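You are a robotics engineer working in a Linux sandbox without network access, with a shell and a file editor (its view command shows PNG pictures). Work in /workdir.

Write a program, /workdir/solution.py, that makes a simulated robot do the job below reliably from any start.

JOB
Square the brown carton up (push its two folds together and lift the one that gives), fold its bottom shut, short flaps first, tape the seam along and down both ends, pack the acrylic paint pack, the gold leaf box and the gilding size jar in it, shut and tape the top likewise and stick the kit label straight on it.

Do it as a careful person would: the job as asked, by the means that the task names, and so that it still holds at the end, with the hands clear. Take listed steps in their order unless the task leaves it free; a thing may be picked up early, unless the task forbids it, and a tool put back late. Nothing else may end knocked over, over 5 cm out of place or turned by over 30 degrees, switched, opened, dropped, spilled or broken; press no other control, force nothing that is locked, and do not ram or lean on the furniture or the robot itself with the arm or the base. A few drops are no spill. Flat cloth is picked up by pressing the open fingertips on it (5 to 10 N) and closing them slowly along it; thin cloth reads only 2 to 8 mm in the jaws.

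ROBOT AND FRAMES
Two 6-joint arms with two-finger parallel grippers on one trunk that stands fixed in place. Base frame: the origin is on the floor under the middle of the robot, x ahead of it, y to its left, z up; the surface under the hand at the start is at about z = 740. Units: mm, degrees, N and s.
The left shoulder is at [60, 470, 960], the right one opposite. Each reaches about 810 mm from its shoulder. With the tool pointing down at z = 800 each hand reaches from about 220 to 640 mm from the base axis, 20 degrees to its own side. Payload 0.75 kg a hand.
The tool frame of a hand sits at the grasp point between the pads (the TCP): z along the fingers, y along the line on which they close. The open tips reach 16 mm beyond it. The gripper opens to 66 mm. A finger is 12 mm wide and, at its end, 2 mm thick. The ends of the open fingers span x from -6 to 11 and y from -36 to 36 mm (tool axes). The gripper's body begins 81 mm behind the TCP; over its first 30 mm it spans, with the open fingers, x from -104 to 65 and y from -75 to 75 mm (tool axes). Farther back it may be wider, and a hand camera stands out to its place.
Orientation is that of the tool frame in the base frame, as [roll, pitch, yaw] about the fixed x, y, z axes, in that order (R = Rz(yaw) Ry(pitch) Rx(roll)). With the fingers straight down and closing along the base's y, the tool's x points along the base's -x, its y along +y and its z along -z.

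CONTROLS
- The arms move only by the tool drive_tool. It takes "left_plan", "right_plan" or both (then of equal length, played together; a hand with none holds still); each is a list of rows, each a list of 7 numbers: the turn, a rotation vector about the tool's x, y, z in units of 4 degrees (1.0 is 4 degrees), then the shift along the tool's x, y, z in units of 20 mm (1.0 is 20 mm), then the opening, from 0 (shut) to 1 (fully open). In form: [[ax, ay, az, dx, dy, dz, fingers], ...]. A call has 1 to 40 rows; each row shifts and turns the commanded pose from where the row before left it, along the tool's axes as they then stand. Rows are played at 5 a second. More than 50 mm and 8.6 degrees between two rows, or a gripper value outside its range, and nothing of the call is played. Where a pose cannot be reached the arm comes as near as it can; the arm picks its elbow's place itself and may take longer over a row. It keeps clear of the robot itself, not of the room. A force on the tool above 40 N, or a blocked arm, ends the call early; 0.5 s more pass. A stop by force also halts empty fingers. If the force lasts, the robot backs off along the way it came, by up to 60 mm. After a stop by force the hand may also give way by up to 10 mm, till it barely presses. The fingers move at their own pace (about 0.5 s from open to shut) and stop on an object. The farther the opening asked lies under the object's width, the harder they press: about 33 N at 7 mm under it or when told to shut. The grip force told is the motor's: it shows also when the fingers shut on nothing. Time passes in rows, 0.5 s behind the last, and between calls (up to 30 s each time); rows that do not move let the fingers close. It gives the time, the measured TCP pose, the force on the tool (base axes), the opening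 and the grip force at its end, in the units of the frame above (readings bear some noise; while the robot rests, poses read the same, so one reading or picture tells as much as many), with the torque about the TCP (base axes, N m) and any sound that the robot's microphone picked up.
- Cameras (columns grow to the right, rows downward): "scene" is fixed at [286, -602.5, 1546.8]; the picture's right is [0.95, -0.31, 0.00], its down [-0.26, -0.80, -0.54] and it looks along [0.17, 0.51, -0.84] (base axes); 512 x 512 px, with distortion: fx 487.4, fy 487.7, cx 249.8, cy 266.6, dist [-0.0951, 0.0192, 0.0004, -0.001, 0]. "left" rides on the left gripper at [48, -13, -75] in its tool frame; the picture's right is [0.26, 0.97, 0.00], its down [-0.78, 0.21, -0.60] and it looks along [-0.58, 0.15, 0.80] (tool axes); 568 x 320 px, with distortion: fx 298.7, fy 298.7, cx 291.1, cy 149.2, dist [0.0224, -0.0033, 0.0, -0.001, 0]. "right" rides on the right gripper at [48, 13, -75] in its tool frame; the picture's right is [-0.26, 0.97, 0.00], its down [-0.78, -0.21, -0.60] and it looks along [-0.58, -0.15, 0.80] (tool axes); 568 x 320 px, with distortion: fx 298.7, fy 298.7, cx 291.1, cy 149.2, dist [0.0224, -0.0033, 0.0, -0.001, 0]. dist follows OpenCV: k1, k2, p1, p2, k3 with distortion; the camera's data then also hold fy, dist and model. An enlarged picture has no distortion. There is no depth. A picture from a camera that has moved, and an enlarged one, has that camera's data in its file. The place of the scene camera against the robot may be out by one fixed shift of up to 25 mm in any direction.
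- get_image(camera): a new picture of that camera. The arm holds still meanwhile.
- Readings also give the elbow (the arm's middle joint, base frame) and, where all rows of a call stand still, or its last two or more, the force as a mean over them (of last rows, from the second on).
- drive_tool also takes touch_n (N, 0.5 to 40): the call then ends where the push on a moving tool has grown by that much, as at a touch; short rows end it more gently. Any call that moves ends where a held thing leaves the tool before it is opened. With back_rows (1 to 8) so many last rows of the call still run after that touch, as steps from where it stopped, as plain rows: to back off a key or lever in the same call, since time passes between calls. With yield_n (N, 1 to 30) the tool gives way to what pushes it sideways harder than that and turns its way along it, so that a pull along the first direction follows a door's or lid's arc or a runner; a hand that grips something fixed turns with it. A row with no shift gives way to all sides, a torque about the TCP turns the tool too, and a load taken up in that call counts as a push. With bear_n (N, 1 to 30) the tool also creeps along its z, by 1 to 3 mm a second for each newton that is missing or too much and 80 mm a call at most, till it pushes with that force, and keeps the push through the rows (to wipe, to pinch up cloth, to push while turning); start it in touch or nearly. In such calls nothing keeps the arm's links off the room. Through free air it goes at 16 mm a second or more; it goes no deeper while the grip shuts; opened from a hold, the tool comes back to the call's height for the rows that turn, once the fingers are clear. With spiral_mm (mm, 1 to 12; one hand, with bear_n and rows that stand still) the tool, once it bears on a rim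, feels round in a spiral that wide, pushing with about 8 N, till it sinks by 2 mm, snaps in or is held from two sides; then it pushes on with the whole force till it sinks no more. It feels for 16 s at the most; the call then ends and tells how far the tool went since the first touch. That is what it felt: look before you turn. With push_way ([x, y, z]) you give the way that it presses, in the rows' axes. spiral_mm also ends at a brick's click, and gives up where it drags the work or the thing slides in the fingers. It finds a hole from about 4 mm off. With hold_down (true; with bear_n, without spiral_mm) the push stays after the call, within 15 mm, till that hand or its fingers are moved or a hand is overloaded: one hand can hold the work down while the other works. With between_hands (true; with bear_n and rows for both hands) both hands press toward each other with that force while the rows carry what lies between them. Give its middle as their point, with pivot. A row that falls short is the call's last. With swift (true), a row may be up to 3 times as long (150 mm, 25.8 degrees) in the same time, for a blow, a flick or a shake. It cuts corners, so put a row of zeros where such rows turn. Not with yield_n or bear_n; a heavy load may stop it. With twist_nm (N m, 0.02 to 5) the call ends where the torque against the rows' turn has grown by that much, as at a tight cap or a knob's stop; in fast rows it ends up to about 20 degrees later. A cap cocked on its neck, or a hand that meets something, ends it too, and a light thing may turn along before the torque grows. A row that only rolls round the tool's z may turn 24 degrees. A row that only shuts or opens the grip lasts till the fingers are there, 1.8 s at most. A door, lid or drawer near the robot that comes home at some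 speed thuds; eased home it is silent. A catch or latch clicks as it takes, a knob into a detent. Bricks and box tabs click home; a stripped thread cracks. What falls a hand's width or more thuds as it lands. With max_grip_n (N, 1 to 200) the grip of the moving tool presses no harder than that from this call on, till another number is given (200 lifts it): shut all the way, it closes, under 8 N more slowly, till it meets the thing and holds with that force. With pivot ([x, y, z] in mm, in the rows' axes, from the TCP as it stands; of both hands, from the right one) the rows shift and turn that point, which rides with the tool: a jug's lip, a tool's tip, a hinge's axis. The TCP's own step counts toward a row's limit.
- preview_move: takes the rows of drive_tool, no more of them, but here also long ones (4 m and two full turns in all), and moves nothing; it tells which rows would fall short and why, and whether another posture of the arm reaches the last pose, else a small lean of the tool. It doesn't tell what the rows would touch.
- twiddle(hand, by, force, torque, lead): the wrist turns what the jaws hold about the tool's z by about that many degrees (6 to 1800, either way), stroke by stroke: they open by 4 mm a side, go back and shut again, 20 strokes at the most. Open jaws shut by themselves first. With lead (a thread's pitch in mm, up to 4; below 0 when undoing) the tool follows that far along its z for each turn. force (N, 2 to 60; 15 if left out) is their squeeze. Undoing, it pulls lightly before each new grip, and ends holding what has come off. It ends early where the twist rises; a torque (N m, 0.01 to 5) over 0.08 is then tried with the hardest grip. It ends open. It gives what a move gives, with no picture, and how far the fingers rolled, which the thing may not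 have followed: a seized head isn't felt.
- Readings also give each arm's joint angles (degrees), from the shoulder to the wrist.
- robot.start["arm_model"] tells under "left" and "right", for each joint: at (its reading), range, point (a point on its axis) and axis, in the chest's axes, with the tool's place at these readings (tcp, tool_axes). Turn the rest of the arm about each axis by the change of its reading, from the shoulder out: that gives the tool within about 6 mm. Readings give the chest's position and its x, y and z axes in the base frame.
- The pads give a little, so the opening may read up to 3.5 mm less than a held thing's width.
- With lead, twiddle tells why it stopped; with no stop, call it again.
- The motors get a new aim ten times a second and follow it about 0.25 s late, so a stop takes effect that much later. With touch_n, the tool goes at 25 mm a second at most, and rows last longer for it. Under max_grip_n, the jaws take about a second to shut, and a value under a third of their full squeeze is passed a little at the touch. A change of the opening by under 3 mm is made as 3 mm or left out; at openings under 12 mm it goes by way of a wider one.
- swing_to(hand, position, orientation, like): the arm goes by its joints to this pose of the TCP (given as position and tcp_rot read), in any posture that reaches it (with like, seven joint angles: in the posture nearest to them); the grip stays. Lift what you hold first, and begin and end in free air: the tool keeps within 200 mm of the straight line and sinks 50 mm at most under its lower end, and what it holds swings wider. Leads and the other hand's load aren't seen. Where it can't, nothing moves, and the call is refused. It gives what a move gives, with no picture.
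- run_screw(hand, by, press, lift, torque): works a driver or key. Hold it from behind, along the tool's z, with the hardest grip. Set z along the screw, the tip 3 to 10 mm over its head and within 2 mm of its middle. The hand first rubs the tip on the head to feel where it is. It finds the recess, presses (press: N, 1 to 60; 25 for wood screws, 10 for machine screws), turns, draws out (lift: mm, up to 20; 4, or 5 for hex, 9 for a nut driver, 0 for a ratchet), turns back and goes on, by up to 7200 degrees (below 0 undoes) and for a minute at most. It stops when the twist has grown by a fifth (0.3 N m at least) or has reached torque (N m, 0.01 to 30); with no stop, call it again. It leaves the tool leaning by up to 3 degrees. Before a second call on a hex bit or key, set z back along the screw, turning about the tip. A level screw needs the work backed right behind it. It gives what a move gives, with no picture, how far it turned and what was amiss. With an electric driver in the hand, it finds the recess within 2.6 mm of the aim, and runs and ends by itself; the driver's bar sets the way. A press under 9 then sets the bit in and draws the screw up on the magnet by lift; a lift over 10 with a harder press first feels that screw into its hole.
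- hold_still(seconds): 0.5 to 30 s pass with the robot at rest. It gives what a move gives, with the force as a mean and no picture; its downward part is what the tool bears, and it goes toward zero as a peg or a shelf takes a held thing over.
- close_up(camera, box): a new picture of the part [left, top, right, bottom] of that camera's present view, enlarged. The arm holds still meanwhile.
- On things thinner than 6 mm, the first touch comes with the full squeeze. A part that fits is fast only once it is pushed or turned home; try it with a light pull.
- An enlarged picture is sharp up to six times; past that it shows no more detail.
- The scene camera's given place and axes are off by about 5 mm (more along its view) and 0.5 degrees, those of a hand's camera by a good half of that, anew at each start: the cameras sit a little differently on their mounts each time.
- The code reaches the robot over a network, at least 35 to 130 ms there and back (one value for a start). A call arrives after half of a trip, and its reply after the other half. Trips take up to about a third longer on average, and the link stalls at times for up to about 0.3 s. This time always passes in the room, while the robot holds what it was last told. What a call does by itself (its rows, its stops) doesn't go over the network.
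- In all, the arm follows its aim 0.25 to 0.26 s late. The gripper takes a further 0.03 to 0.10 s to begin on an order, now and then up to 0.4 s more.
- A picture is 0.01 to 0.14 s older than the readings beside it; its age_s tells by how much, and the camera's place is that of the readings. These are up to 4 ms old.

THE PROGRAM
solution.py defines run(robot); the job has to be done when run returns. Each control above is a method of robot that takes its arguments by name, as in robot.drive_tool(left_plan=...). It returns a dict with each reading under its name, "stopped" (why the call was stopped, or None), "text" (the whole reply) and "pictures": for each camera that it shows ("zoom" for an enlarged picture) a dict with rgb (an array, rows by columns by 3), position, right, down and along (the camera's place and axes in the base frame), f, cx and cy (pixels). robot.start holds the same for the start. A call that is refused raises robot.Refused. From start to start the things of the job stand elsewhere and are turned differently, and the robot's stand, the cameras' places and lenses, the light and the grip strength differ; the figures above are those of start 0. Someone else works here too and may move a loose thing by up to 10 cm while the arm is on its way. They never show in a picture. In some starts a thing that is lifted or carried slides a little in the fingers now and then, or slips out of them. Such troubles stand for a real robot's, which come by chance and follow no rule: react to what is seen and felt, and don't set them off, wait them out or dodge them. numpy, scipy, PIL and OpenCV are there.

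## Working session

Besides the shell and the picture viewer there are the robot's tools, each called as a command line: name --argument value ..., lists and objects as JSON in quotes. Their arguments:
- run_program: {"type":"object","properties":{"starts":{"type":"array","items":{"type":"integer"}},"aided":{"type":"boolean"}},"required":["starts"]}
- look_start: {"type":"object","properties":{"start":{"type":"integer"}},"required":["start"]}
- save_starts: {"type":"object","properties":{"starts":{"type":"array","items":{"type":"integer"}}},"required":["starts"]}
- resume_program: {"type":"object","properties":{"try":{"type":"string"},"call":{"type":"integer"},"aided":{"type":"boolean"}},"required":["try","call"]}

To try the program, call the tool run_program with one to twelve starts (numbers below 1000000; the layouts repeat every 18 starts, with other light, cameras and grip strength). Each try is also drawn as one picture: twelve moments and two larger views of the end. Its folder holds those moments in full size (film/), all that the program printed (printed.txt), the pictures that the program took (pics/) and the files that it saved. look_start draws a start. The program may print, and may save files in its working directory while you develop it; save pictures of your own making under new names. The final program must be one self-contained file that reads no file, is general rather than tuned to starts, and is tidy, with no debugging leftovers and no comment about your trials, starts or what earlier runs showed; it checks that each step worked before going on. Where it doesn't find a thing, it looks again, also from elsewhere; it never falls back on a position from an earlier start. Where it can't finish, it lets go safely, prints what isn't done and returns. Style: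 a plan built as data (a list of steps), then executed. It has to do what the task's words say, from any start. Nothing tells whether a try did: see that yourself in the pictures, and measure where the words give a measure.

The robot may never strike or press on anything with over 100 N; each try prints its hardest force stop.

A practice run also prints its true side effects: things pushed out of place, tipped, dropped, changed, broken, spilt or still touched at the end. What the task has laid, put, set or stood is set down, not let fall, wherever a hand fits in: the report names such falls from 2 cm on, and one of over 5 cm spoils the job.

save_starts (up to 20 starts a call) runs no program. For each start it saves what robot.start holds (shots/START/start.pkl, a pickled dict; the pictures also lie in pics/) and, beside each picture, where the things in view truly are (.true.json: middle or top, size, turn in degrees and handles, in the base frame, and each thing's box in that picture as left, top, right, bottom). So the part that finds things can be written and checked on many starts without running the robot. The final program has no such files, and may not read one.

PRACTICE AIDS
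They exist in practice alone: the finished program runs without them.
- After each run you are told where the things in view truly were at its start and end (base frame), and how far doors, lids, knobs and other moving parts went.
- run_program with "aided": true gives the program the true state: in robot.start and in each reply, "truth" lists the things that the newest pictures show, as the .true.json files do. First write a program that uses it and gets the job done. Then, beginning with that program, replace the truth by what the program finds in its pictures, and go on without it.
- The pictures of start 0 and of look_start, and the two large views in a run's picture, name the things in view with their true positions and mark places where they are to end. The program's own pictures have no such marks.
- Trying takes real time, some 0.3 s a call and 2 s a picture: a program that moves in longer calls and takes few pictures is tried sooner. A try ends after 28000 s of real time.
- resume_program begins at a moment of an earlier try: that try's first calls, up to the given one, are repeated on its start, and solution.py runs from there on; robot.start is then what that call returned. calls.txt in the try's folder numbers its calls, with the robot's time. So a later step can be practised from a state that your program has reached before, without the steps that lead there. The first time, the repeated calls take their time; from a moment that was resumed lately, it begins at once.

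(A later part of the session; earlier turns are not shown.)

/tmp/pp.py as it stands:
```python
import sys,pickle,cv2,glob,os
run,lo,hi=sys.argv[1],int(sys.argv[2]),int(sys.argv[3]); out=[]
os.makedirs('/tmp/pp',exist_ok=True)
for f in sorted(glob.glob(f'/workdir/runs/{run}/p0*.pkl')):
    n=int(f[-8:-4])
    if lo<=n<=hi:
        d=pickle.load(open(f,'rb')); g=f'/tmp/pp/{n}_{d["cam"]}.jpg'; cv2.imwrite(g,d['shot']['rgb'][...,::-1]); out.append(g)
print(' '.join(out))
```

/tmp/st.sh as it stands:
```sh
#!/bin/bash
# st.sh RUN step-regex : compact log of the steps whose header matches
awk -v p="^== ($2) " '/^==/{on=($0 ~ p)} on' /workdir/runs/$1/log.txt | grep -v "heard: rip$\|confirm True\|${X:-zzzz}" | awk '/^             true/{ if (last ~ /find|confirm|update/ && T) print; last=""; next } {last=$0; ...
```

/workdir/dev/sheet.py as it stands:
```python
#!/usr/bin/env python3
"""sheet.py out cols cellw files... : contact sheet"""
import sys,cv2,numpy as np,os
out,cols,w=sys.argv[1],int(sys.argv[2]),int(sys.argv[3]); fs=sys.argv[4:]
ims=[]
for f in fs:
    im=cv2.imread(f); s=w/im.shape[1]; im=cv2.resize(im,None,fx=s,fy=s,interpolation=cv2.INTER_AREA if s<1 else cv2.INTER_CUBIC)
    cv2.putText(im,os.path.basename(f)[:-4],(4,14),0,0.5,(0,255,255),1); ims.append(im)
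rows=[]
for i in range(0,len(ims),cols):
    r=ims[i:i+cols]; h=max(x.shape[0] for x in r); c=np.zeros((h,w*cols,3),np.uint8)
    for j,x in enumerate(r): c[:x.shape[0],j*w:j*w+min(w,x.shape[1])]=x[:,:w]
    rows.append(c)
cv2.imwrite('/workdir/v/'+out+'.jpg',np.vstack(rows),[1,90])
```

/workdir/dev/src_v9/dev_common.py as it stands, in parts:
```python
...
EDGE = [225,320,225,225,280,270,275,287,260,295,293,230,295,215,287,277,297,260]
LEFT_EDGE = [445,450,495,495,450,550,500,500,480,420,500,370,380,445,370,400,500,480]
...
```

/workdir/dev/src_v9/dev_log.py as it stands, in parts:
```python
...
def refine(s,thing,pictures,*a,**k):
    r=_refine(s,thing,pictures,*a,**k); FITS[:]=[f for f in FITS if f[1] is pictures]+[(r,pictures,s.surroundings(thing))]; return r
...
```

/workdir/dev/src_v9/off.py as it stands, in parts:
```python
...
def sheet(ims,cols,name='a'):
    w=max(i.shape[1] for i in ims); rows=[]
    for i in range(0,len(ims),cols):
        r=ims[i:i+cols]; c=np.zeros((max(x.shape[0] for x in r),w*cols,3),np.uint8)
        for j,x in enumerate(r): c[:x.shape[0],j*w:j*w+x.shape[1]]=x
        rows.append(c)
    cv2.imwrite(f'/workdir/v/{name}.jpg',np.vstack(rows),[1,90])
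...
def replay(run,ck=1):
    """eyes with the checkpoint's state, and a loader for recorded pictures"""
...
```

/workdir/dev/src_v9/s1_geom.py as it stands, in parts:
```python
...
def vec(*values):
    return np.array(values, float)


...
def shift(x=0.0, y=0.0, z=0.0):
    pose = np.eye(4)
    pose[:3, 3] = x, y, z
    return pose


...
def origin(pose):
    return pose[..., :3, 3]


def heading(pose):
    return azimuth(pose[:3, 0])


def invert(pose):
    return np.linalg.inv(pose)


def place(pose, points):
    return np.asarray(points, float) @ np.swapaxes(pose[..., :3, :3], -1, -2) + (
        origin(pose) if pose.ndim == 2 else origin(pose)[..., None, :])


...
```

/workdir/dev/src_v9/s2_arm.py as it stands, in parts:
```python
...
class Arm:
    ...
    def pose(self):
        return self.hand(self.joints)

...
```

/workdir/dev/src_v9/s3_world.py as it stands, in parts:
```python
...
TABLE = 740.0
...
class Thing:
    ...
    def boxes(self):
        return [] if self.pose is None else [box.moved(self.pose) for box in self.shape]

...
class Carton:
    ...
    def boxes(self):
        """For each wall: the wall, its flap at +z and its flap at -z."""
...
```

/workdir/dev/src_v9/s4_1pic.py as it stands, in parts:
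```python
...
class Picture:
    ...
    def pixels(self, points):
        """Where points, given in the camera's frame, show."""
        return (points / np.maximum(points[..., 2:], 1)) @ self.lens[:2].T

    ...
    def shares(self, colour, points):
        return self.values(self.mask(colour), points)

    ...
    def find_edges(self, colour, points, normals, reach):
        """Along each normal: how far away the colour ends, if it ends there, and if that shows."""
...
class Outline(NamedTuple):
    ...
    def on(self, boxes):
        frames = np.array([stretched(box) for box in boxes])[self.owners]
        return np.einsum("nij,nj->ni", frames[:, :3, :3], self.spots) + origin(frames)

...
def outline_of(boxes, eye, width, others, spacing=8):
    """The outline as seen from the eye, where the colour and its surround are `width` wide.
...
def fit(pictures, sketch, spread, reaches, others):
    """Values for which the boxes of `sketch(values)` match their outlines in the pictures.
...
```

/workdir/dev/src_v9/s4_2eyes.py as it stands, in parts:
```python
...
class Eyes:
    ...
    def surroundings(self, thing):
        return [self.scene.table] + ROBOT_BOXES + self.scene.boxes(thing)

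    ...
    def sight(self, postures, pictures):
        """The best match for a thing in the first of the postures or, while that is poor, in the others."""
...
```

```bash
cd /workdir; grep -n "class Item" -A62 src/s3_world.py; grep -n "def move_item" -A45 src/s5_steps.py; grep -n "def aside_move" -A32 src/s5_steps.py
```

```text
70:class Item(Thing):
71-    """A thing to pack; its frame is at the middle of its foot, x along its length."""
72-    across: float = 0.0         # how far from the carton's seam it goes, toward the near wall
73-    slot: np.ndarray = None     # its pose in the carton, once it is packed
74-
75-    @classmethod
76-    def sized(cls, name, size, colour, across, is_round=False):
77-        box = Box(shift(z=size[2] / 2), vec(*size) / 2, colour, is_round)
78-        return cls(name, [box], turns=0 if is_round else 90, across=across)
79-
80-    @property
81-    def size(self):
82-        return 2 * self.shape[0].half
83-
84-    @property
85-    def slots(self):
86-        """Its poses in the left and the right half of the carton."""
87-        return [shift(along, self.across, CARD / 2 - SHORT_HINGE) @ rot_z(90) for along in (41, -41)]
88-
89-    def settle_in(self, carton, pose):
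90-        """Count the item as packed, in the slot that is nearest to that pose."""
91-        spot = origin(invert(carton.pose) @ pose)
92-        self.pose, self.slot = None, min(self.slots, key=lambda slot: np.linalg.norm(origin(slot) - spot))
93-
94-    def box(self, pose=None):
95-        return self.shape[0].moved(self.pose if pose is None else pose)
96-
97-
98-@dataclass
99-class Carton:
100-    """The pose is at the carton's middle, x along the long walls and z along the folds.
101-
102-    flaps[0] are the flaps at the +z end and flaps[1] the others, each angle counted inward from
103-    its wall's plane. Of a carton that stands, z points up and x to the left; of one that lies,
104-    y points up.
105-    """
106-    pose: np.ndarray
107-    shear: float = 90.0
108-    flaps: np.ndarray = field(default_factory=lambda: np.zeros((2, 4)))
109-    name, grain, turns = "carton", 14.0, 45.0
110-
111-    @classmethod
112-    def lying(cls, base, shear):
113-        """On a long wall whose middle is at `base` on the table, +z toward the base's -x."""
114-        across = vec(cos(shear), sin(shear), 0) * WIDTH / 2
115-        return cls(base @ shift(z=CARD) @ rot_z(-90) @ rot_x(90) @ shift(*across), shear)
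116-
117-    @property
118-    def base(self):
119-        return self.pose @ invert(Carton.lying(np.eye(4), self.shear).pose)
120-
121-    @property
122-    def stands(self):
123-        return abs(self.pose[2, 2]) > .7
124-
125-    @property
126-    def stands_on_bottom(self):
127-        return self.stands and self.flaps[1].min() > 60
128-
129-    def is_under(self, point):
130-        return (np.abs(place(invert(self.pose), point)[:2]) < (LENGTH / 2, WIDTH / 2)).all()
131-
132-    @property
993:def move_item(job, item, plan, what):
994-    """Pick the item up and set it down, as the two tracks of the plan have it; returns its pose."""
995-    move = job.reach(item, plan, what, hands=1)
996-    job.pick_up(item, move.grasp, move.tracks[0])
997-    return job.set_down(move.tracks[1])
998-
999-
1000-def free_poses(scene, item, moves):
1001-    """Poses on the left of the table in which the item is easy to take and out of the moves' way."""
1002-    obstacles = scene.room(item).boxes
1003-    for y, x, turn in itertools.product(np.arange(scene.left_edge - 38, 100, -25),
1004-                                        np.arange(scene.near_edge + 40, 580, 25), (0, 180, 90, 270)):
1005-        pose = shift(x, y, TABLE) @ rot_z(turn)
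1006-        foot = as_balls(item.box(pose).dots(20))
1007-        if (foot[:, 0].min() > scene.near_edge + 12 and foot[:, 1].max() < scene.left_edge - 10
1008-                and gaps(foot, obstacles) > 30 and not any(move.touches(item.at(pose)) for move in moves)):
1009-            yield pose
1010-
1011-
1012-def aside_move(job, item, moves):
1013-    def option(grasp):
1014-        move = Move((item_pick(item, grasp, job.scene.room(item)),), grasp=grasp)
1015-        if move.spare <= 0:
1016-            return move
1017-        put = best_of(put_track(grasp, pose, job.scene.room(item)) for pose in free_poses(job.scene, item, moves))
1018-        return move._replace(tracks=move.tracks + (put,)) if put else move._replace(limit=0)
1019-
1020-    return best_of(map(option, item_grasps(job.left, item, tilts=(0, 14, -14, 26, -26, 40, -40))), patience=3)
1021-
1022-
1023-def set_aside(job, items, moves):
1024-    """Move one of the items to a free spot."""
1025-    item = best_of(items, lambda each: aside_move(job, each, moves).spare)
1026-    pose = move_item(job, item, lambda: aside_move(job, item, moves), f"set the {item.name} aside")
1027-    item.pose = shift(*pose[:2, 3], TABLE) @ rot_z(heading(pose))
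1028-    job.eyes.find(item)
1029-
1030-
1031-def slot_puts(job, carton, item, slots):
1032-    """Grasps, and tracks that set the item down in one of the slots, leaning away from the end wall."""
1033-    packed = job.scene.packed_boxes(carton)
1034-    above_floor = [panel for i, panel in enumerate(carton.boxes()) if i % 3 < 2]
1035-    room = Room(job.scene.boxes(carton, item) + above_floor + packed)
1036-    slots = [slot for slot in slots if gaps(as_balls(item.box(carton.pose @ slot).dots(20)), packed) > 0]
1037-    for lean, grasp, slot in itertools.product((9, 14), item_grasps(job.left, item, (0, 180)), slots):
1038-        edge = math.copysign(item.size[1] / 2, slot[0, 3])
1012:def aside_move(job, item, moves):
1013-    def option(grasp):
1014-        move = Move((item_pick(item, grasp, job.scene.room(item)),), grasp=grasp)
1015-        if move.spare <= 0:
1016-            return move
1017-        put = best_of(put_track(grasp, pose, job.scene.room(item)) for pose in free_poses(job.scene, item, moves))
1018-        return move._replace(tracks=move.tracks + (put,)) if put else move._replace(limit=0)
1019-
1020-    return best_of(map(option, item_grasps(job.left, item, tilts=(0, 14, -14, 26, -26, 40, -40))), patience=3)
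1021-
1022-
1023-def set_aside(job, items, moves):
1024-    """Move one of the items to a free spot."""
1025-    item = best_of(items, lambda each: aside_move(job, each, moves).spare)
1026-    pose = move_item(job, item, lambda: aside_move(job, item, moves), f"set the {item.name} aside")
1027-    item.pose = shift(*pose[:2, 3], TABLE) @ rot_z(heading(pose))
1028-    job.eyes.find(item)
1029-
1030-
1031-def slot_puts(job, carton, item, slots):
1032-    """Grasps, and tracks that set the item down in one of the slots, leaning away from the end wall."""
1033-    packed = job.scene.packed_boxes(carton)
1034-    above_floor = [panel for i, panel in enumerate(carton.boxes()) if i % 3 < 2]
1035-    room = Room(job.scene.boxes(carton, item) + above_floor + packed)
1036-    slots = [slot for slot in slots if gaps(as_balls(item.box(carton.pose @ slot).dots(20)), packed) > 0]
1037-    for lean, grasp, slot in itertools.product((9, 14), item_grasps(job.left, item, (0, 180)), slots):
1038-        edge = math.copysign(item.size[1] / 2, slot[0, 3])
1039-        leaning = slot @ shift(y=edge) @ rot_x(-math.copysign(lean, edge)) @ shift(y=-edge)
1040-        yield grasp, put_track(grasp, carton.pose @ leaning, room, clear=140)
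1041-
1042-
1043-def stowing_move(job, carton, item):
1044-    """The best way to take the item and set it into the carton."""
```

```bash
cd /workdir; python dev/sheet.py a 4 400 $(python /tmp/pp.py 110_start135 85 89) $(python /tmp/pp.py 110_start146 101 105 ) $(python /tmp/pp.py 110_start131 395 399); sed -n 101,107p runs/110_start146/calls.txt; sed -n 395,401p runs/110_start131/calls.txt
```

```text
101 304.7 s close_up
102 304.9 s get_image
103 312.2 s drive_tool
104 312.2 s get_image
105 312.4 s close_up
106 317.8 s drive_tool
107 317.9 s get_image
395 890.0 s close_up
396 890.2 s get_image
397 893.6 s drive_tool
398 893.7 s get_image
399 893.9 s close_up
400 898.1 s drive_tool
401 898.2 s get_image
```

View /workdir/v/a.jpg

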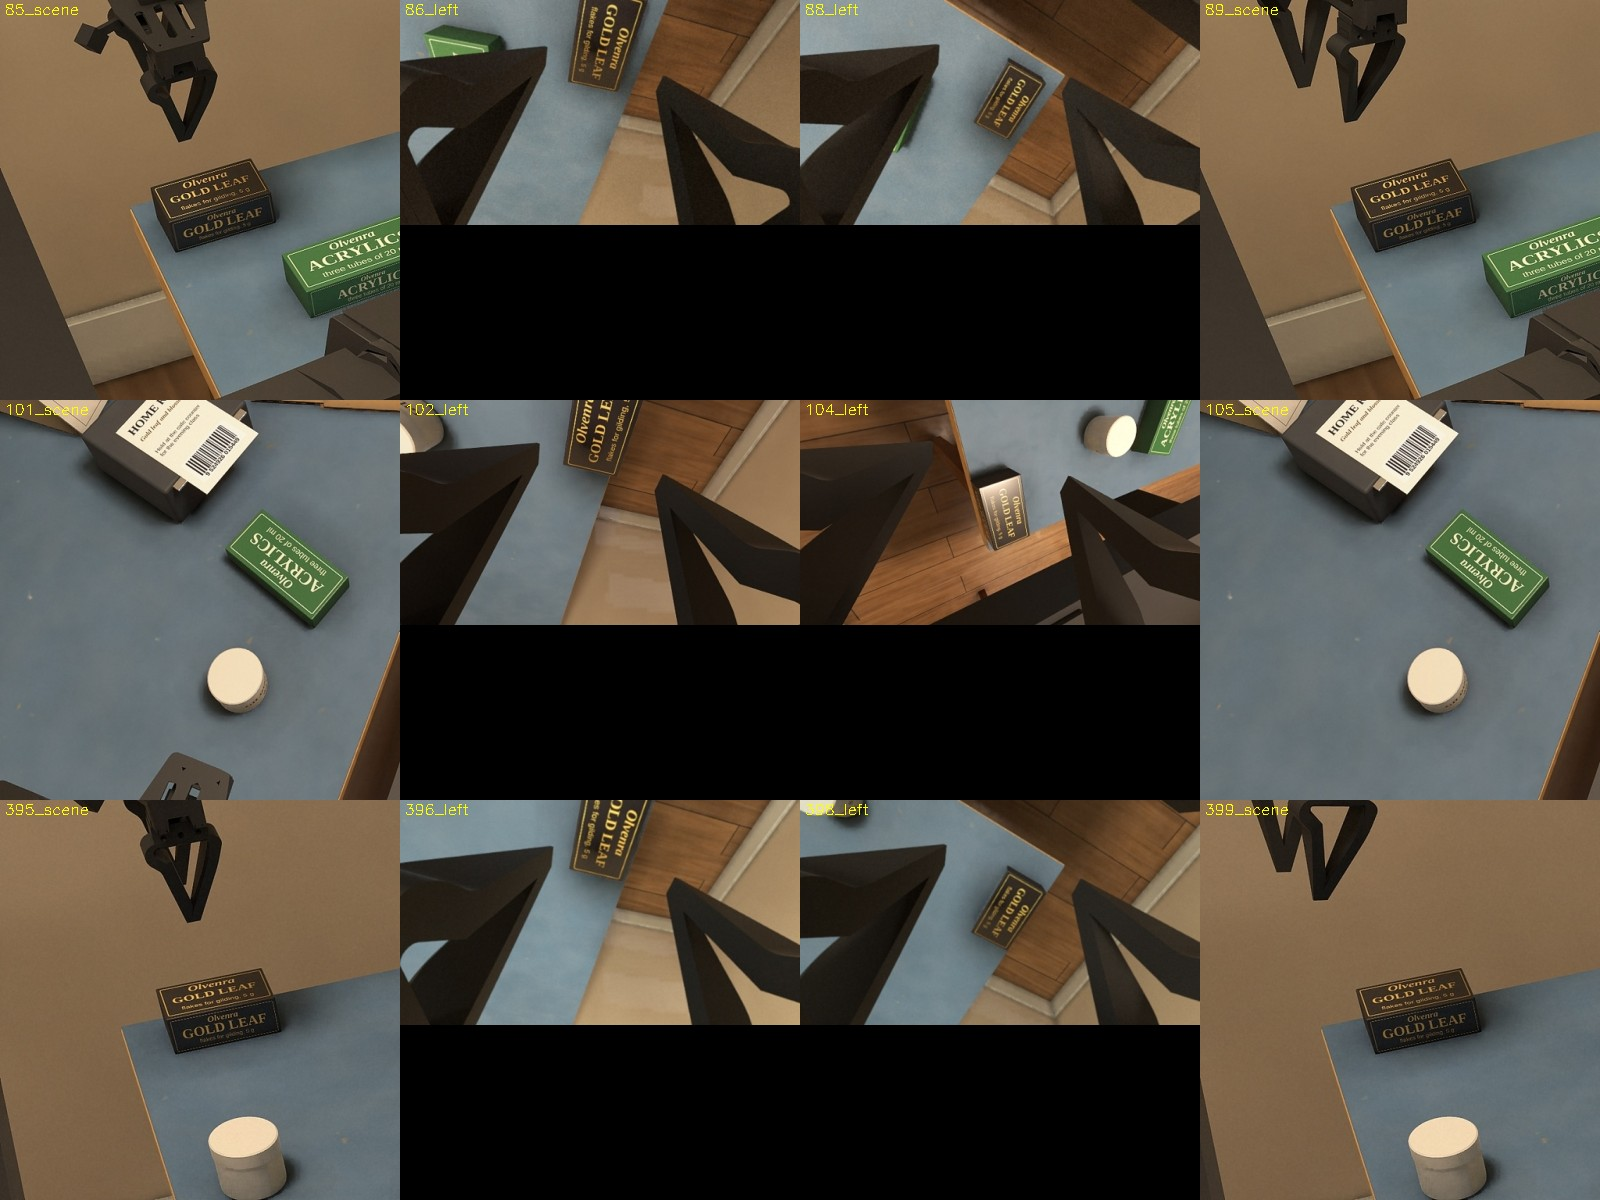

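```bash
cd /workdir/src; export OMP_NUM_THREADS=1 OPENBLAS_NUM_THREADS=1; cat > /tmp/t1.py <<'E'
exec(open('/workdir/src/off.py').read())
for run,ck,xy,a,b in (('110_start135',1,(330,347),(85,86),(88,89)),('110_start146',1,(295,472),(101,102),(104,105)),('110_start131',10,(340,517),(395,396),(398,399))):
    E,pics,S=replay(run,ck)
    box=E.scene.items[1]; box.pose=shift(*xy,TABLE)
    print(run,box.name,E.scene.near_edge,E.scene.left_edge, box.size)
    for rng in (a,b):
        P=pics(*rng)
        s=E.refine(box,P); print('  refine',rng,s.fit.matched,s.fit.shown,round(s.fit.doubt,1),origin(s.thing.pose).round(1),round(heading(s.thing.pose),1))
        s=E.sight([box],P); print('  sight',rng,s.fit.matched,s.fit.shown,round(s.fit.doubt,1),origin(s.thing.pose).round(1),round(heading(s.thing.pose),1))
E
python /tmp/t1.py; grep -n "class Scene" -A75 s3_world.py; grep -n "class Thing" -B1 -A40 s3_world.py
```

```text
110_start135 gold leaf box 265.0 385.0 [85. 50. 32.]
  refine (85, 86) 23 43 1.0 [335.5 348.9 740. ] 0.1
  sight (85, 86) 23 43 1.0 [335.6 348.9 740. ] 0.1
  refine (88, 89) 29 54 1.0 [335.5 350.7 740. ] -0.1
  sight (88, 89) 16 21 3.6 [227.4 261.4 740. ] -1.1
110_start146 gold leaf box 230.0 510.0 [85. 50. 32.]
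  refine (101, 102) 12 13 1.6 [294.2 473.7 740. ] 0.7
  sight (101, 102) 12 13 1.6 [294.1 473.7 740. ] 0.7
  refine (104, 105) 20 34 1.5 [294.8 474.2 740. ] 0.5
  sight (104, 105) 20 34 1.5 [294.8 474.2 740. ] 0.5
110_start131 gold leaf box 275.0 555.0 [85. 50. 32.]
  refine (395, 396) 17 37 1.2 [347.2 519.3 740. ] -0.0
  sight (395, 396) 21 41 2.1 [344.6 516.  740. ] 7.0
  refine (398, 399) 26 52 1.0 [347.3 521.7 740. ] -0.7
  sight (398, 399) 31 60 2.0 [344.3 515.5 740. ] 7.1
233:class Scene:
234-    """Where the things are believed to be."""
235-
236-    def __init__(self):
237-        self.carton = None
238-        self.items = [Item.sized("acrylic paint pack", (110, 52, 28), "green", 0),
239-                      Item.sized("gold leaf box", (85, 50, 32), "glossy", 28),
240-                      Item.sized("gilding size jar", (48, 48, 41), "pale", -45, is_round=True)]
241-        self.gun = Thing("tape gun", GUN, turns=80, height=GUN_HEIGHT)
242-        self.feeder = Thing("label feeder", FEEDER, turns=60)
243-        self.leaflet = Thing("leaflet", LEAFLET, grain=20, turns=20)
244-        self.unseen = UNSEEN
245-        self.near_edge, self.left_edge = 200.0, 500.0       # of the table
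246-
247-    @property
248-    def table(self):
249-        return box_between((self.near_edge, self.left_edge - 1300, TABLE - 20),
250-                           (self.near_edge + 700, self.left_edge, TABLE), "table")
251-
252-    def things(self):
253-        return [thing for thing in (self.carton, self.gun, self.feeder, self.leaflet, *self.items)
254-                if thing is not None and thing.pose is not None]
255-
256-    def loose_items(self):
257-        return [item for item in self.items if item.pose is not None]
258-
259-    def packed_boxes(self, carton):
260-        return [item.box(carton.pose @ item.slot) for item in self.items if item.slot is not None]
261-
262-    def boxes(self, *but):
263-        left_out = [thing.name for thing in but]
264-        return [box for thing in self.things() if thing.name not in left_out for box in thing.boxes()]
265-
266-    def room(self, *but):
267-        return Room(self.unseen + self.boxes(*but))
268-
269-
37-@dataclass
38:class Thing:
39-    """A rigid thing. It has no pose till it is found, nor while it is held or packed."""
40-    name: str
41-    shape: list
42-    grain: float = 9.0          # steps in which to search for it
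43-    turns: float = 180.0        # how far from its usual heading it can look different
44-    height: float = 0.0         # of its frame over the table
45-    pose: np.ndarray = None
46-
47-    @property
48-    def spread(self):
49-        return vec(15, 15, 10 if self.turns else 0)
50-
51-    def boxes(self):
52-        return [] if self.pose is None else [box.moved(self.pose) for box in self.shape]
53-
54-    def at(self, pose):
55-        return replace(self, pose=pose)
56-
57-    def varied(self, values):
58-        return self.at(shift(*values[:2]) @ self.pose @ rot_z(values[2]))
59-
60-    def rivals(self):
61-        """Other shapes that the thing may have where it is."""
62-        return []
63-
64-    def postures(self):
65-        """The ways in which it may rest on the table."""
66-        return [self if self.pose is not None else self.at(shift(z=TABLE + self.height))]
67-
68-
69-@dataclass
70-class Item(Thing):
71-    """A thing to pack; its frame is at the middle of its foot, x along its length."""
72-    across: float = 0.0         # how far from the carton's seam it goes, toward the near wall
73-    slot: np.ndarray = None     # its pose in the carton, once it is packed
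74-
75-    @classmethod
76-    def sized(cls, name, size, colour, across, is_round=False):
77-        box = Box(shift(z=size[2] / 2), vec(*size) / 2, colour, is_round)
78-        return cls(name, [box], turns=0 if is_round else 90, across=across)
```

```bash
cd /workdir/src; export OMP_NUM_THREADS=1 OPENBLAS_NUM_THREADS=1; grep -n "^def " dev_common.py; cat > /tmp/t1.py <<'E'
exec(open('/workdir/src/off.py').read())
ims=[]
for run,ck,xy,a,b in (('110_start135',1,(330,347),(85,86),(88,89)),('110_start146',1,(295,472),(101,102),(104,105)),('110_start131',10,(340,517),(395,396),(398,399))):
    E,pics,S=replay(run,ck)
    box=E.scene.items[1]; box.pose=shift(*xy,TABLE)
    for rng in (a,b):
        P=pics(*rng)
        s=E.refine(box,P)
        for p in P:
            im=cv2.undistort(p.shot['rgb'][...,::-1].copy(),p.lens,vec(*p.shot.get('dist',[0]*5)))
            c=p.pixels(place(invert(p.pose),origin(s.thing.boxes()[0].pose)))
            k=3
            im=cv2.resize(im,None,fx=k,fy=k)
            o=outline_of(s.thing.boxes(),origin(p.pose),4,E.surroundings(box))
            if len(o.spots):
                pts=place(invert(p.pose),o.on(s.thing.boxes())); off,found,vis=p.find_edges('glossy',pts,o.normals@p.pose[:3,:3],3)
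                for q,f,v,d in zip(p.pixels(pts),found,vis,off):
                    cv2.circle(im,(q*k).round().astype(int),3,(255,0,0) if not v else (0,255,0) if f and abs(d)<3 else (0,255,255) if f else (0,0,255),-1)
            T=E.scene.table; cs=[vec(E.scene.near_edge,E.scene.left_edge-200,TABLE),vec(E.scene.near_edge,E.scene.left_edge,TABLE),vec(E.scene.near_edge+200,E.scene.left_edge,TABLE)]
            q=(p.pixels(place(invert(p.pose),np.array(cs)))*k).round().astype(np.int32); cv2.polylines(im,[q],False,(255,255,255),1)
            M=np.float32([[1,0,270-c[0]*k],[0,1,230-c[1]*k]]); ims.append(cv2.warpAffine(im,M,(540,460)))
sheet(ims,4)
E
python /tmp/t1.py
```

```text
12:def kabsch(P,Q):
15:def true_carton(things, old=None):
26:def tidy(c):
32:def foot(t): return shift(*t['centre'][:2],t['foot_top_z'][0])@rot_z(t['yaw'])
33:def layout_things(n):
38:def fill_scene(scene,n):
47:def layout_of(start):
52:def show(c):
57:def draw(p,boxes,others,scale=1.):
66:def strip(ims,h=320): return np.hstack([cv2.resize(i,(int(i.shape[1]*h/i.shape[0]),h),interpolation=cv2.INTER_AREA) for i in ims])
```

View /workdir/v/a.jpg

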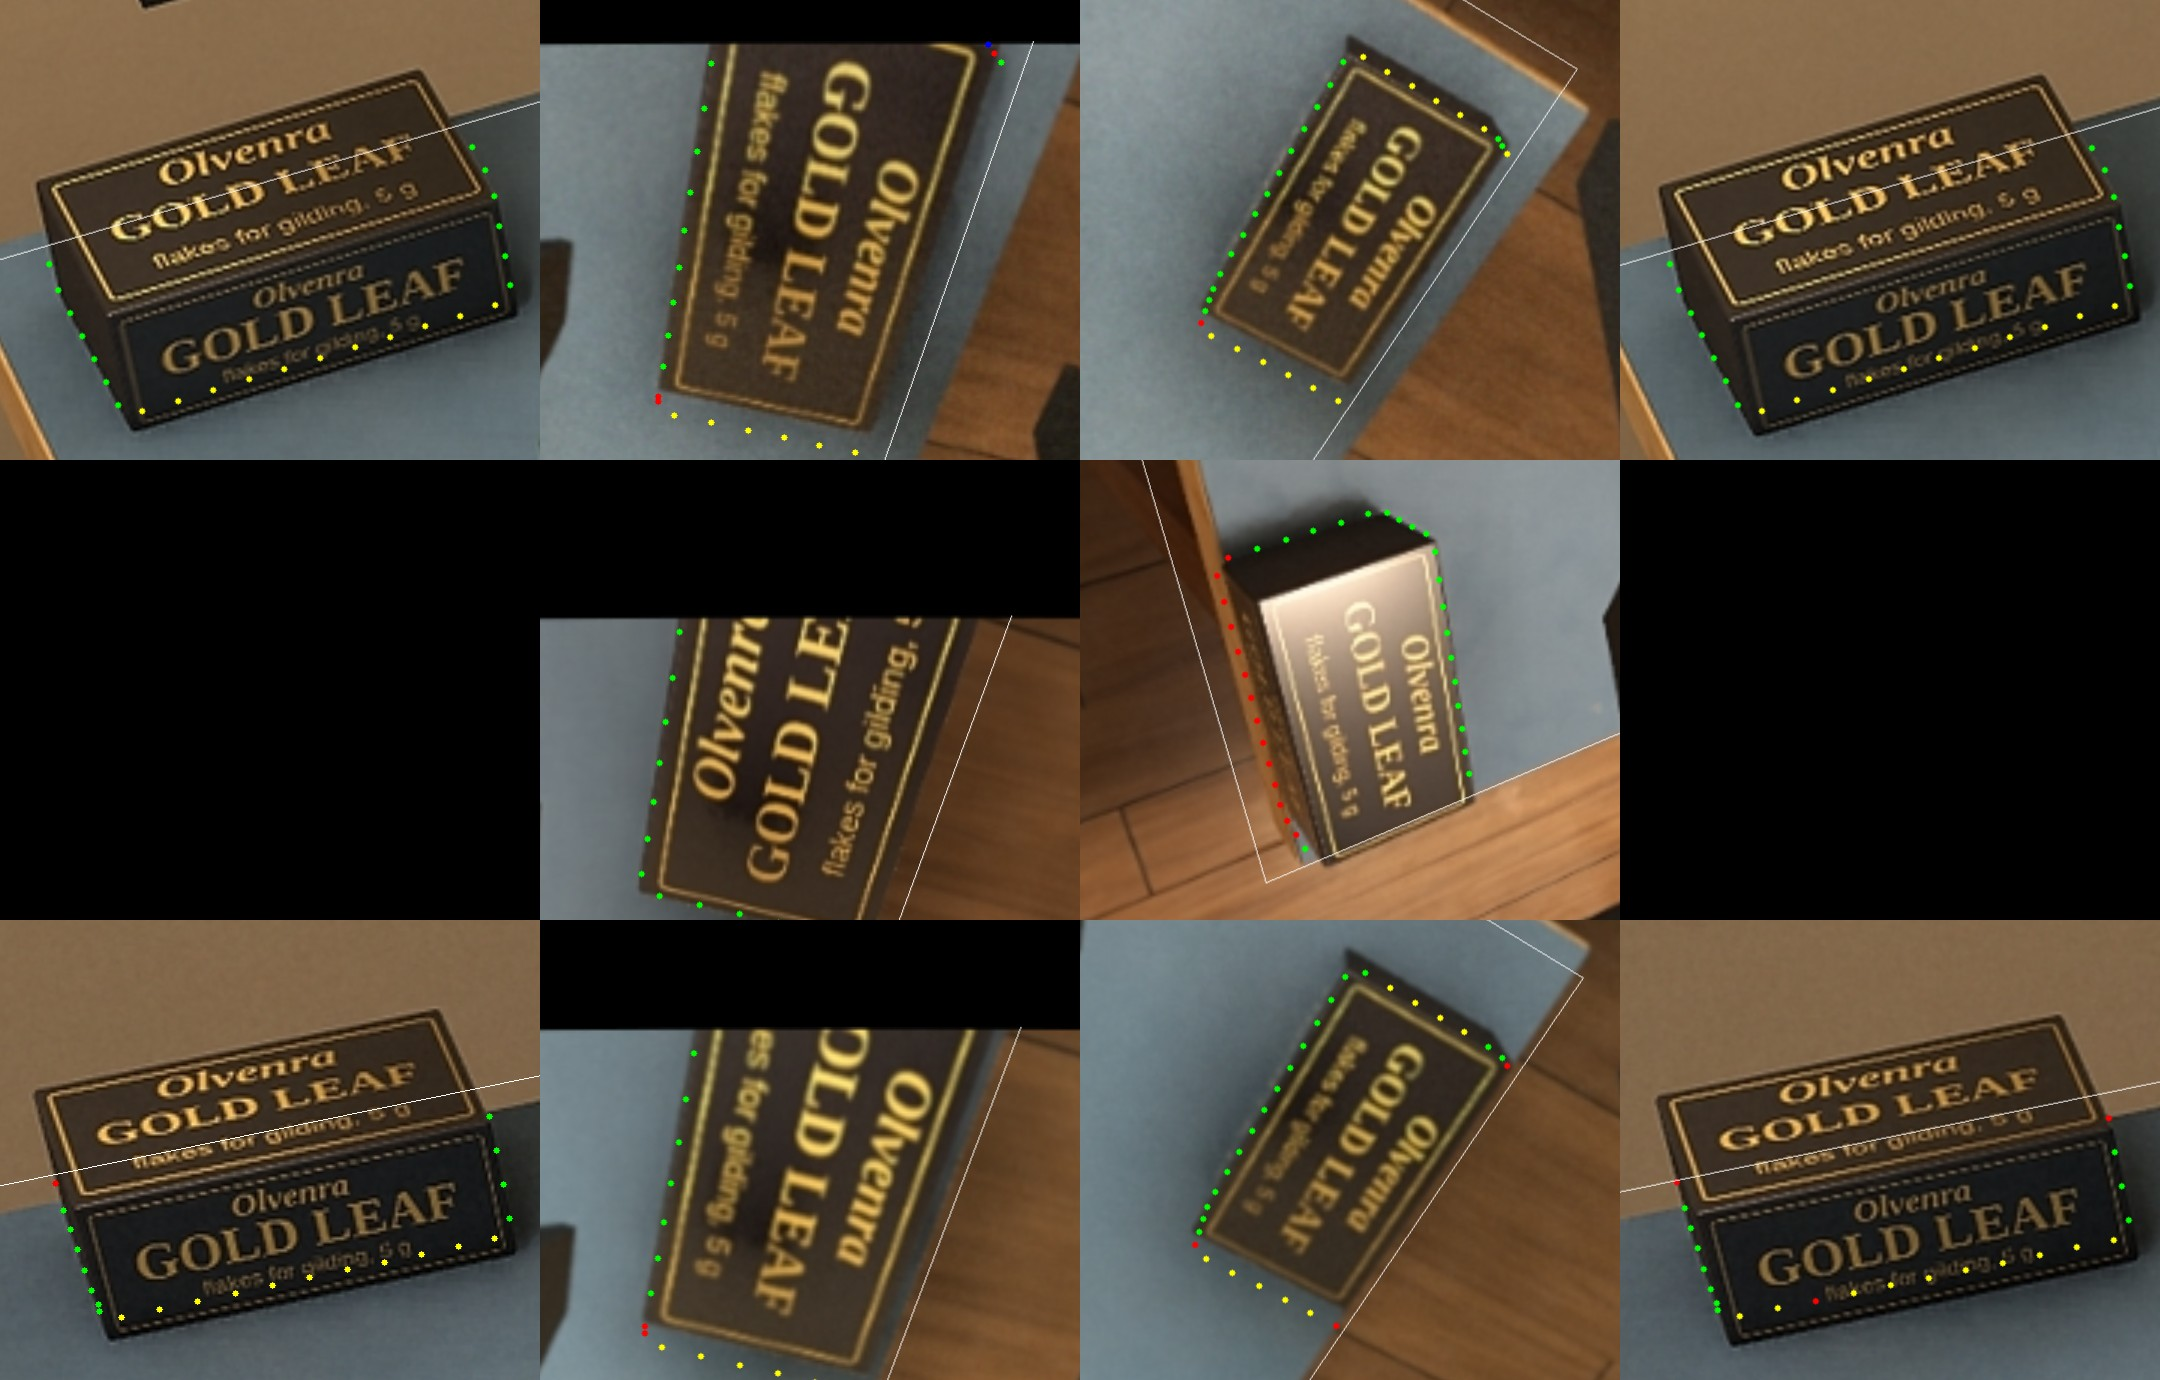

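```bash
cd /workdir/src; sed -n 30,52p dev_common.py; grep -n "left_edge\|near_edge" s*.py dry.py | cut -c1-170; for r in 131 135 146; do W=170 /tmp/st.sh 110_start$r '14' | head -14; done
```

```text
        b=c.base; return replace(Carton.lying(shift(*origin(b)[:2],TABLE)@rot_z(heading(b)),c.shear),flaps=c.flaps)
    return c
def foot(t): return shift(*t['centre'][:2],t['foot_top_z'][0])@rot_z(t['yaw'])
def layout_things(n):
    T={}
    for f in glob.glob(f'/workdir/shots/{n}/pics/*.true.json'):
        for t in json.load(open(f))['things']: T[t['name']]=t
    return T
def fill_scene(scene,n):
    T=layout_things(n); t=T.get('brown carton') or dict(centre=[505,-75],yaw=-128)
    scene.carton=Carton.lying(shift(*t['centre'][:2],TABLE)@rot_z(t['yaw']+90),FLAT)
    if 'brown carton' not in T and true_carton(T.values()): scene.carton=tidy(true_carton(T.values()))
    for it in scene.items: it.pose=foot(T[it.name])
    t=T['kit label']; scene.feeder.pose=shift(*t['centre'][:2],TABLE)@rot_z(t['yaw']+90)@shift(26)
    x,y,a=HUB[n]; scene.gun.pose=shift(x,y,TABLE+GUN_HEIGHT)@rot_z(a)@shift(*-ROLL)
    scene.near_edge,scene.left_edge=EDGE[n],LEFT_EDGE[n]; scene.unseen=[]
    scene.leaflet.pose=shift(LEAF[n],-175,TABLE)
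def layout_of(start):
    T={t['name']:t for t in start['truth']}; score=[]
    for n in range(18):
        L=layout_things(n); score.append(np.mean([np.linalg.norm(vec(*L[k]['centre'])-T[k]['centre']) for k in T if k in L and 'centre' in T[k]]))
    return int(np.argmin(score))
def show(c):
s3_world.py:245:        self.near_edge, self.left_edge = 200.0, 500.0       # of the table
s3_world.py:249:        return box_between((self.near_edge, self.left_edge - 1300, TABLE - 20),
s3_world.py:250:                           (self.near_edge + 700, self.left_edge, TABLE), "table")
s4_2eyes.py:298:        scene.near_edge, _ = self.table_edges(pictures)
s4_2eyes.py:303:        scene.near_edge, scene.left_edge = self.table_edges(pictures + self.discover(things, pictures[::3]))
s5_steps.py:394:    nearest = max(355, scene.near_edge + 55)
s5_steps.py:400:    nearest = max(370, scene.near_edge + 62)
s5_steps.py:406:    nearest = max(335, scene.near_edge + 55)
s5_steps.py:539:    scene, nearest = job.scene, max(335, job.scene.near_edge + 75)
s5_steps.py:1003:    for y, x, turn in itertools.product(np.arange(scene.left_edge - 38, 100, -25),
s5_steps.py:1004:                                        np.arange(scene.near_edge + 40, 580, 25), (0, 180, 90, 270)):
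s5_steps.py:1007:        if (foot[:, 0].min() > scene.near_edge + 12 and foot[:, 1].max() < scene.left_edge - 10
s5_steps.py:1151:        relocate(job, lift_move, [scene.carton.moved_to(max(370, scene.near_edge + 100) + x, y, toward)
== 14 pack the gold leaf box (call 580, t 1208)
 583 confirm False [23/37 d1.7 n1 p2] gold leaf box [340 517] -0 err [-5.1 0.8] -0.2
 585 find None [49/64 d1.1 n6 p2] gold leaf box [345.1 519.3] 0 err [0.1 3.1] 0.1
 591 confirm False [22/35 d1.8 n1 p2] gold leaf box [345.1 519.3] 0 err [0.1 3.1] 0.1
 593 find None [50/66 d1.2 n6 p2] gold leaf box [344.8 518.8] 0 err [-0.3 2.6] -0.1
 599 confirm False [22/36 d1.7 n1 p2] gold leaf box [344.8 518.8] 0 err [-0.3 2.6] -0.1
 601 find None [51/66 d1.2 n6 p2] gold leaf box [344.7 519] -0 err [-0.3 2.8] -0.2
 607 confirm False [22/35 d1.7 n1 p2] gold leaf box [344.7 519] -0 err [-0.3 2.8] -0.2
 609 find None [49/64 d1.1 n6 p2] gold leaf box [345.6 518.9] 0 err [0.6 2.7] 0.1
 625 lift l [360 517 841] e[3.2 -1.7 3.1] r1.1 F[0 0 -5] w50.3
 633 down l [298 -53 778] e[1 -1.2 6.8] r0.5 F[-7 8 3] w50.3
 635 find None [89/92 d1.1 n1 p2] up [336.4 -16 792.2] az 90.4 tilt 0 sh 93 fl [-34 -33 -32 -35] [90 90 90 90]
 637 item_shows True (2 calls)
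== 14 pack the gold leaf box (call 550, t 1164)
 553 confirm False [19/29 d1.9 n1 p2] gold leaf box [335.4 348.2] 0 err [1.3 3.2] 0.2
 555 find None [30/44 d1.8 n6 p2] gold leaf box [335.2 354.4] 1 err [1.1 9.4] 0.7
 561 confirm False [18/28 d1.9 n1 p2] gold leaf box [335.5 348.1] 0 err [1.4 3] -0.1
 563 find None [31/44 d1.4 n6 p2] gold leaf box [333.5 348.4] 5 err [-0.6 3.4] 4.7
 581 lift l [335 348 843] e[1.4 0.1 4.7] r0.6 F[-1 0 -6] w50.9
 588 down l [314 -63 768] e[1.6 0.2 -2.1] r0.3 F[0 0 2] w50.7
 590 find None [194/204 d0.9 n1 p3] up [334 -18.5 792.2] az 100.4 tilt 0 sh 93 fl [-35 -33 -36 -38] [90 90 90 90]
 597 item_shows True (2 calls)
== 14 pack the gold leaf box (call 590, t 1232)
 604 lift l [297 472 840] e[1.7 -0.1 1.5] r0.4 F[-2 -1 -6] w50.4
 612 down l [322 -61 772] e[1.1 0.6 2.4] r0.4 F[-1 -1 3] w50.4
 614 find None [110/114 d0.9 n1 p2] up [336.2 -17.3 792.2] az 107.1 tilt 0 sh 92 fl [-34 -32 -34 -35] [90 90 90 90]
 616 item_shows True (2 calls)
```

```bash
cd /workdir/src; export OMP_NUM_THREADS=1 OPENBLAS_NUM_THREADS=1; grep -n "^EDGE\|^LEFT_EDGE" dev_common.py; cat > /tmp/t2.py <<'E'
exec(open('/workdir/src/off.py').read())
import warnings; warnings.simplefilter('ignore')
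for d in sorted(glob.glob('/workdir/runs/110_*')):
    run=d.split('/')[-1]; n=int(run.split('start')[1])%18
    E,pics,S=replay(run,1); P=pics(0,S.get('calls',66) if isinstance(S.get('calls',66),int) else 66)
    xs, ys = np.arange(150, 900, 5.0), np.arange(-900, 650, 5.0)
    grid = np.stack(np.meshgrid(xs, ys, [TABLE], indexing="ij"), -1)[:, :, 0]
    sh=np.array([p.shares('table',grid) for p in P])
    out=[]
    for shows in ((sh>.6).any(0),(sh>.6).sum(0)>(sh<=.6).sum(0)):
        out.append((xs[shows.sum(1)>40].min(), ys[shows.sum(0)>20].max()))
    per=[(p.camera.name[0],int(ys[((s>.6).sum(0)>20)].max())) for p,s in zip(P,sh) if ((s>.6).sum(0)>20).any() and np.isfinite(s[:,min(len(ys)-1,np.flatnonzero((s>.6).sum(0)>20).max()+4)]).sum()>20 and ys[((s>.6).sum(0)>20)].max()>out[0][1]-40]
    print(run,n,len(P),'used',E.scene.near_edge,E.scene.left_edge,'any',*out[0],'vote',*out[1],'ref',EDGE[n],LEFT_EDGE[n],per)
E
python /tmp/t2.py
```

```text
6:EDGE = [225,320,225,225,280,270,275,287,260,295,293,230,295,215,287,277,297,260]
7:LEFT_EDGE = [445,450,495,495,450,550,500,500,480,420,500,370,380,445,370,400,500,480]
110_start127 1 29 used 320.0 445.0 any 320.0 445.0 vote 325.0 440.0 ref 320 450 [('s', 440), ('s', 440), ('r', 435), ('r', 435), ('l', 445)]
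110_start129 3 29 used 225.0 505.0 any 225.0 505.0 vote 230.0 495.0 ref 225 495 [('s', 495), ('r', 505), ('l', 495)]
110_start130 4 31 used 280.0 450.0 any 280.0 450.0 vote 280.0 450.0 ref 280 450 [('l', 450)]
110_start131 5 30 used 275.0 555.0 any 275.0 555.0 vote 275.0 545.0 ref 270 550 [('s', 545), ('r', 545), ('r', 535)]
110_start133 7 30 used 275.0 545.0 any 275.0 545.0 vote 275.0 545.0 ref 287 500 [('s', 545), ('r', 535), ('r', 535), ('s', 545)]
110_start134 8 32 used 270.0 490.0 any 270.0 495.0 vote 275.0 490.0 ref 260 480 [('r', 490), ('r', 480)]
110_start135 9 30 used 265.0 385.0 any 265.0 390.0 vote 265.0 385.0 ref 295 420 [('s', 385), ('r', 390), ('r', 370), ('r', 375), ('l', 385), ('s', 385)]
110_start136 10 30 used 275.0 490.0 any 275.0 490.0 vote 275.0 485.0 ref 293 500 [('s', 485), ('r', 480), ('l', 490), ('s', 485)]
110_start137 11 30 used 225.0 345.0 any 225.0 345.0 vote 225.0 340.0 ref 230 370 [('s', 335), ('s', 335), ('r', 330), ('r', 325), ('l', 340), ('l', 345), ('s', 335)]
110_start138 12 30 used 275.0 400.0 any 275.0 400.0 vote 275.0 400.0 ref 295 380 [('s', 400), ('r', 400), ('r', 395), ('r', 395)]
110_start143 17 29 used 220.0 505.0 any 220.0 505.0 vote 225.0 495.0 ref 260 480 [('s', 495), ('s', 495), ('r', 505), ('l', 495)]
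110_start146 2 29 used 230.0 510.0 any 230.0 510.0 vote 230.0 510.0 ref 225 495 [('r', 510)]
```

```bash
cd /workdir/src; cat /tmp/ed.py; T=1 W=190 /tmp/st.sh 110_start137 '10' | head -60
```

```text
def sub(f,a,b,n=1):
    s=open('/workdir/src/'+f).read(); assert s.count(a)>=1,(f,a); open('/workdir/src/'+f,'w').write(s.replace(a,b) if n==0 else s.replace(a,b,n))
def between(f,a,b,new):
    s=open('/workdir/src/'+f).read(); i=s.index(a); j=s.index(b,i) if b else len(s); open('/workdir/src/'+f,'w').write(s[:i]+new+s[j:])
== 10 stand it top up (call 442, t 890)
 457 take l [333 10 843] e[1.6 -0.3 0.9] r0.5 F[-2 15 6] w47.9 | r [329 -212 841] e[-0 -0.2 -1.1] r0.2 F[-4 -15 4] w47.2
 459 move l [359 92 819] e[0.3 1.2 -1.2] r0.6 F[-4 15 6] w47.9 | r [354 -129 822] e[-5.3 2 1.9] r0.8 F[-8 -16 7] w47.6
 462 find None [233/261 d0.7 n1 p3] up [339.3 -20.8 792.2] az 88.4 tilt 0 sh 93 fl [1 1 -0 1] [90 90 90 90]
 true up [340.8 -18.3 792.3] az 88.0 tilt 0 sh 92 fl [0 0 0 -0] [90 90 90 90]
!! Setback at 'stand it top up': it has not worked
 true up [333.2 -15.5 792.3] az 88.8 tilt 0 sh 92 fl [0 0 0 -0] [90 90 90 0]
 476 away r [414 -143 1084] e[-1.2 -1.2 2.8] r0.3 F[-6 -7 -6] w65.5
 477 away l [346 75 1019] e[-1.7 -0.5 0.4] r0.4 F[0 0 -5] w65.8
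 477 find None [278/313 d0.6 n2 p3] up [339.5 -21 792.2] az 88.3 tilt 0 sh 93 fl [1 0 -5 1] [90 90 90 90]
 true up [340.8 -18.3 792.3] az 88.0 tilt 0 sh 92 fl [0 0 0 -0] [90 90 90 0]
 480 find None [275/306 d0.7 n1 p3] up [339.5 -20.9 792.2] az 88.3 tilt 0 sh 93 fl [1 -0 -5 2] [90 90 90 90]
 true up [340.8 -18.3 792.3] az 88.0 tilt 0 sh 92 fl [0 0 0 -0] [90 90 90 0]
== 10 stand it top up (call 483, t 966)
 483 find None [248/270 d0.7 n1 p3] up [339.4 -20.8 792.2] az 88.5 tilt 0 sh 93 fl [2 1 -1 3] [90 90 90 90]
 true up [340.8 -18.3 792.3] az 88.0 tilt 0 sh 92 fl [0 0 0 -0] [90 90 90 0]
 501 take l [345 91 821] e[2.5 1 0.9] r0.9 F[-2 14 6] w47.9 | r [334 -130 820] e[-2.3 1.8 -0.5] r0.4 F[-4 -15 6] w47.6
 502 move l [336 93 821] e[0.7 1.6 1] r0.5 F[-5 19 7] w47.9 | r [328 -128 820] e[-6.6 2.6 -0.5] r1.0 F[-8 -15 9] w47.6
 507 find None [254/269 d0.5 n1 p3] up [339.9 -19.1 792.2] az 90.4 tilt 0 sh 93 fl [2 1 -1 -0] [90 90 90 90]
 true up [340.1 -17.8 792.3] az 90.6 tilt 0 sh 92 fl [0 0 0 -0] [90 90 90 90]
```

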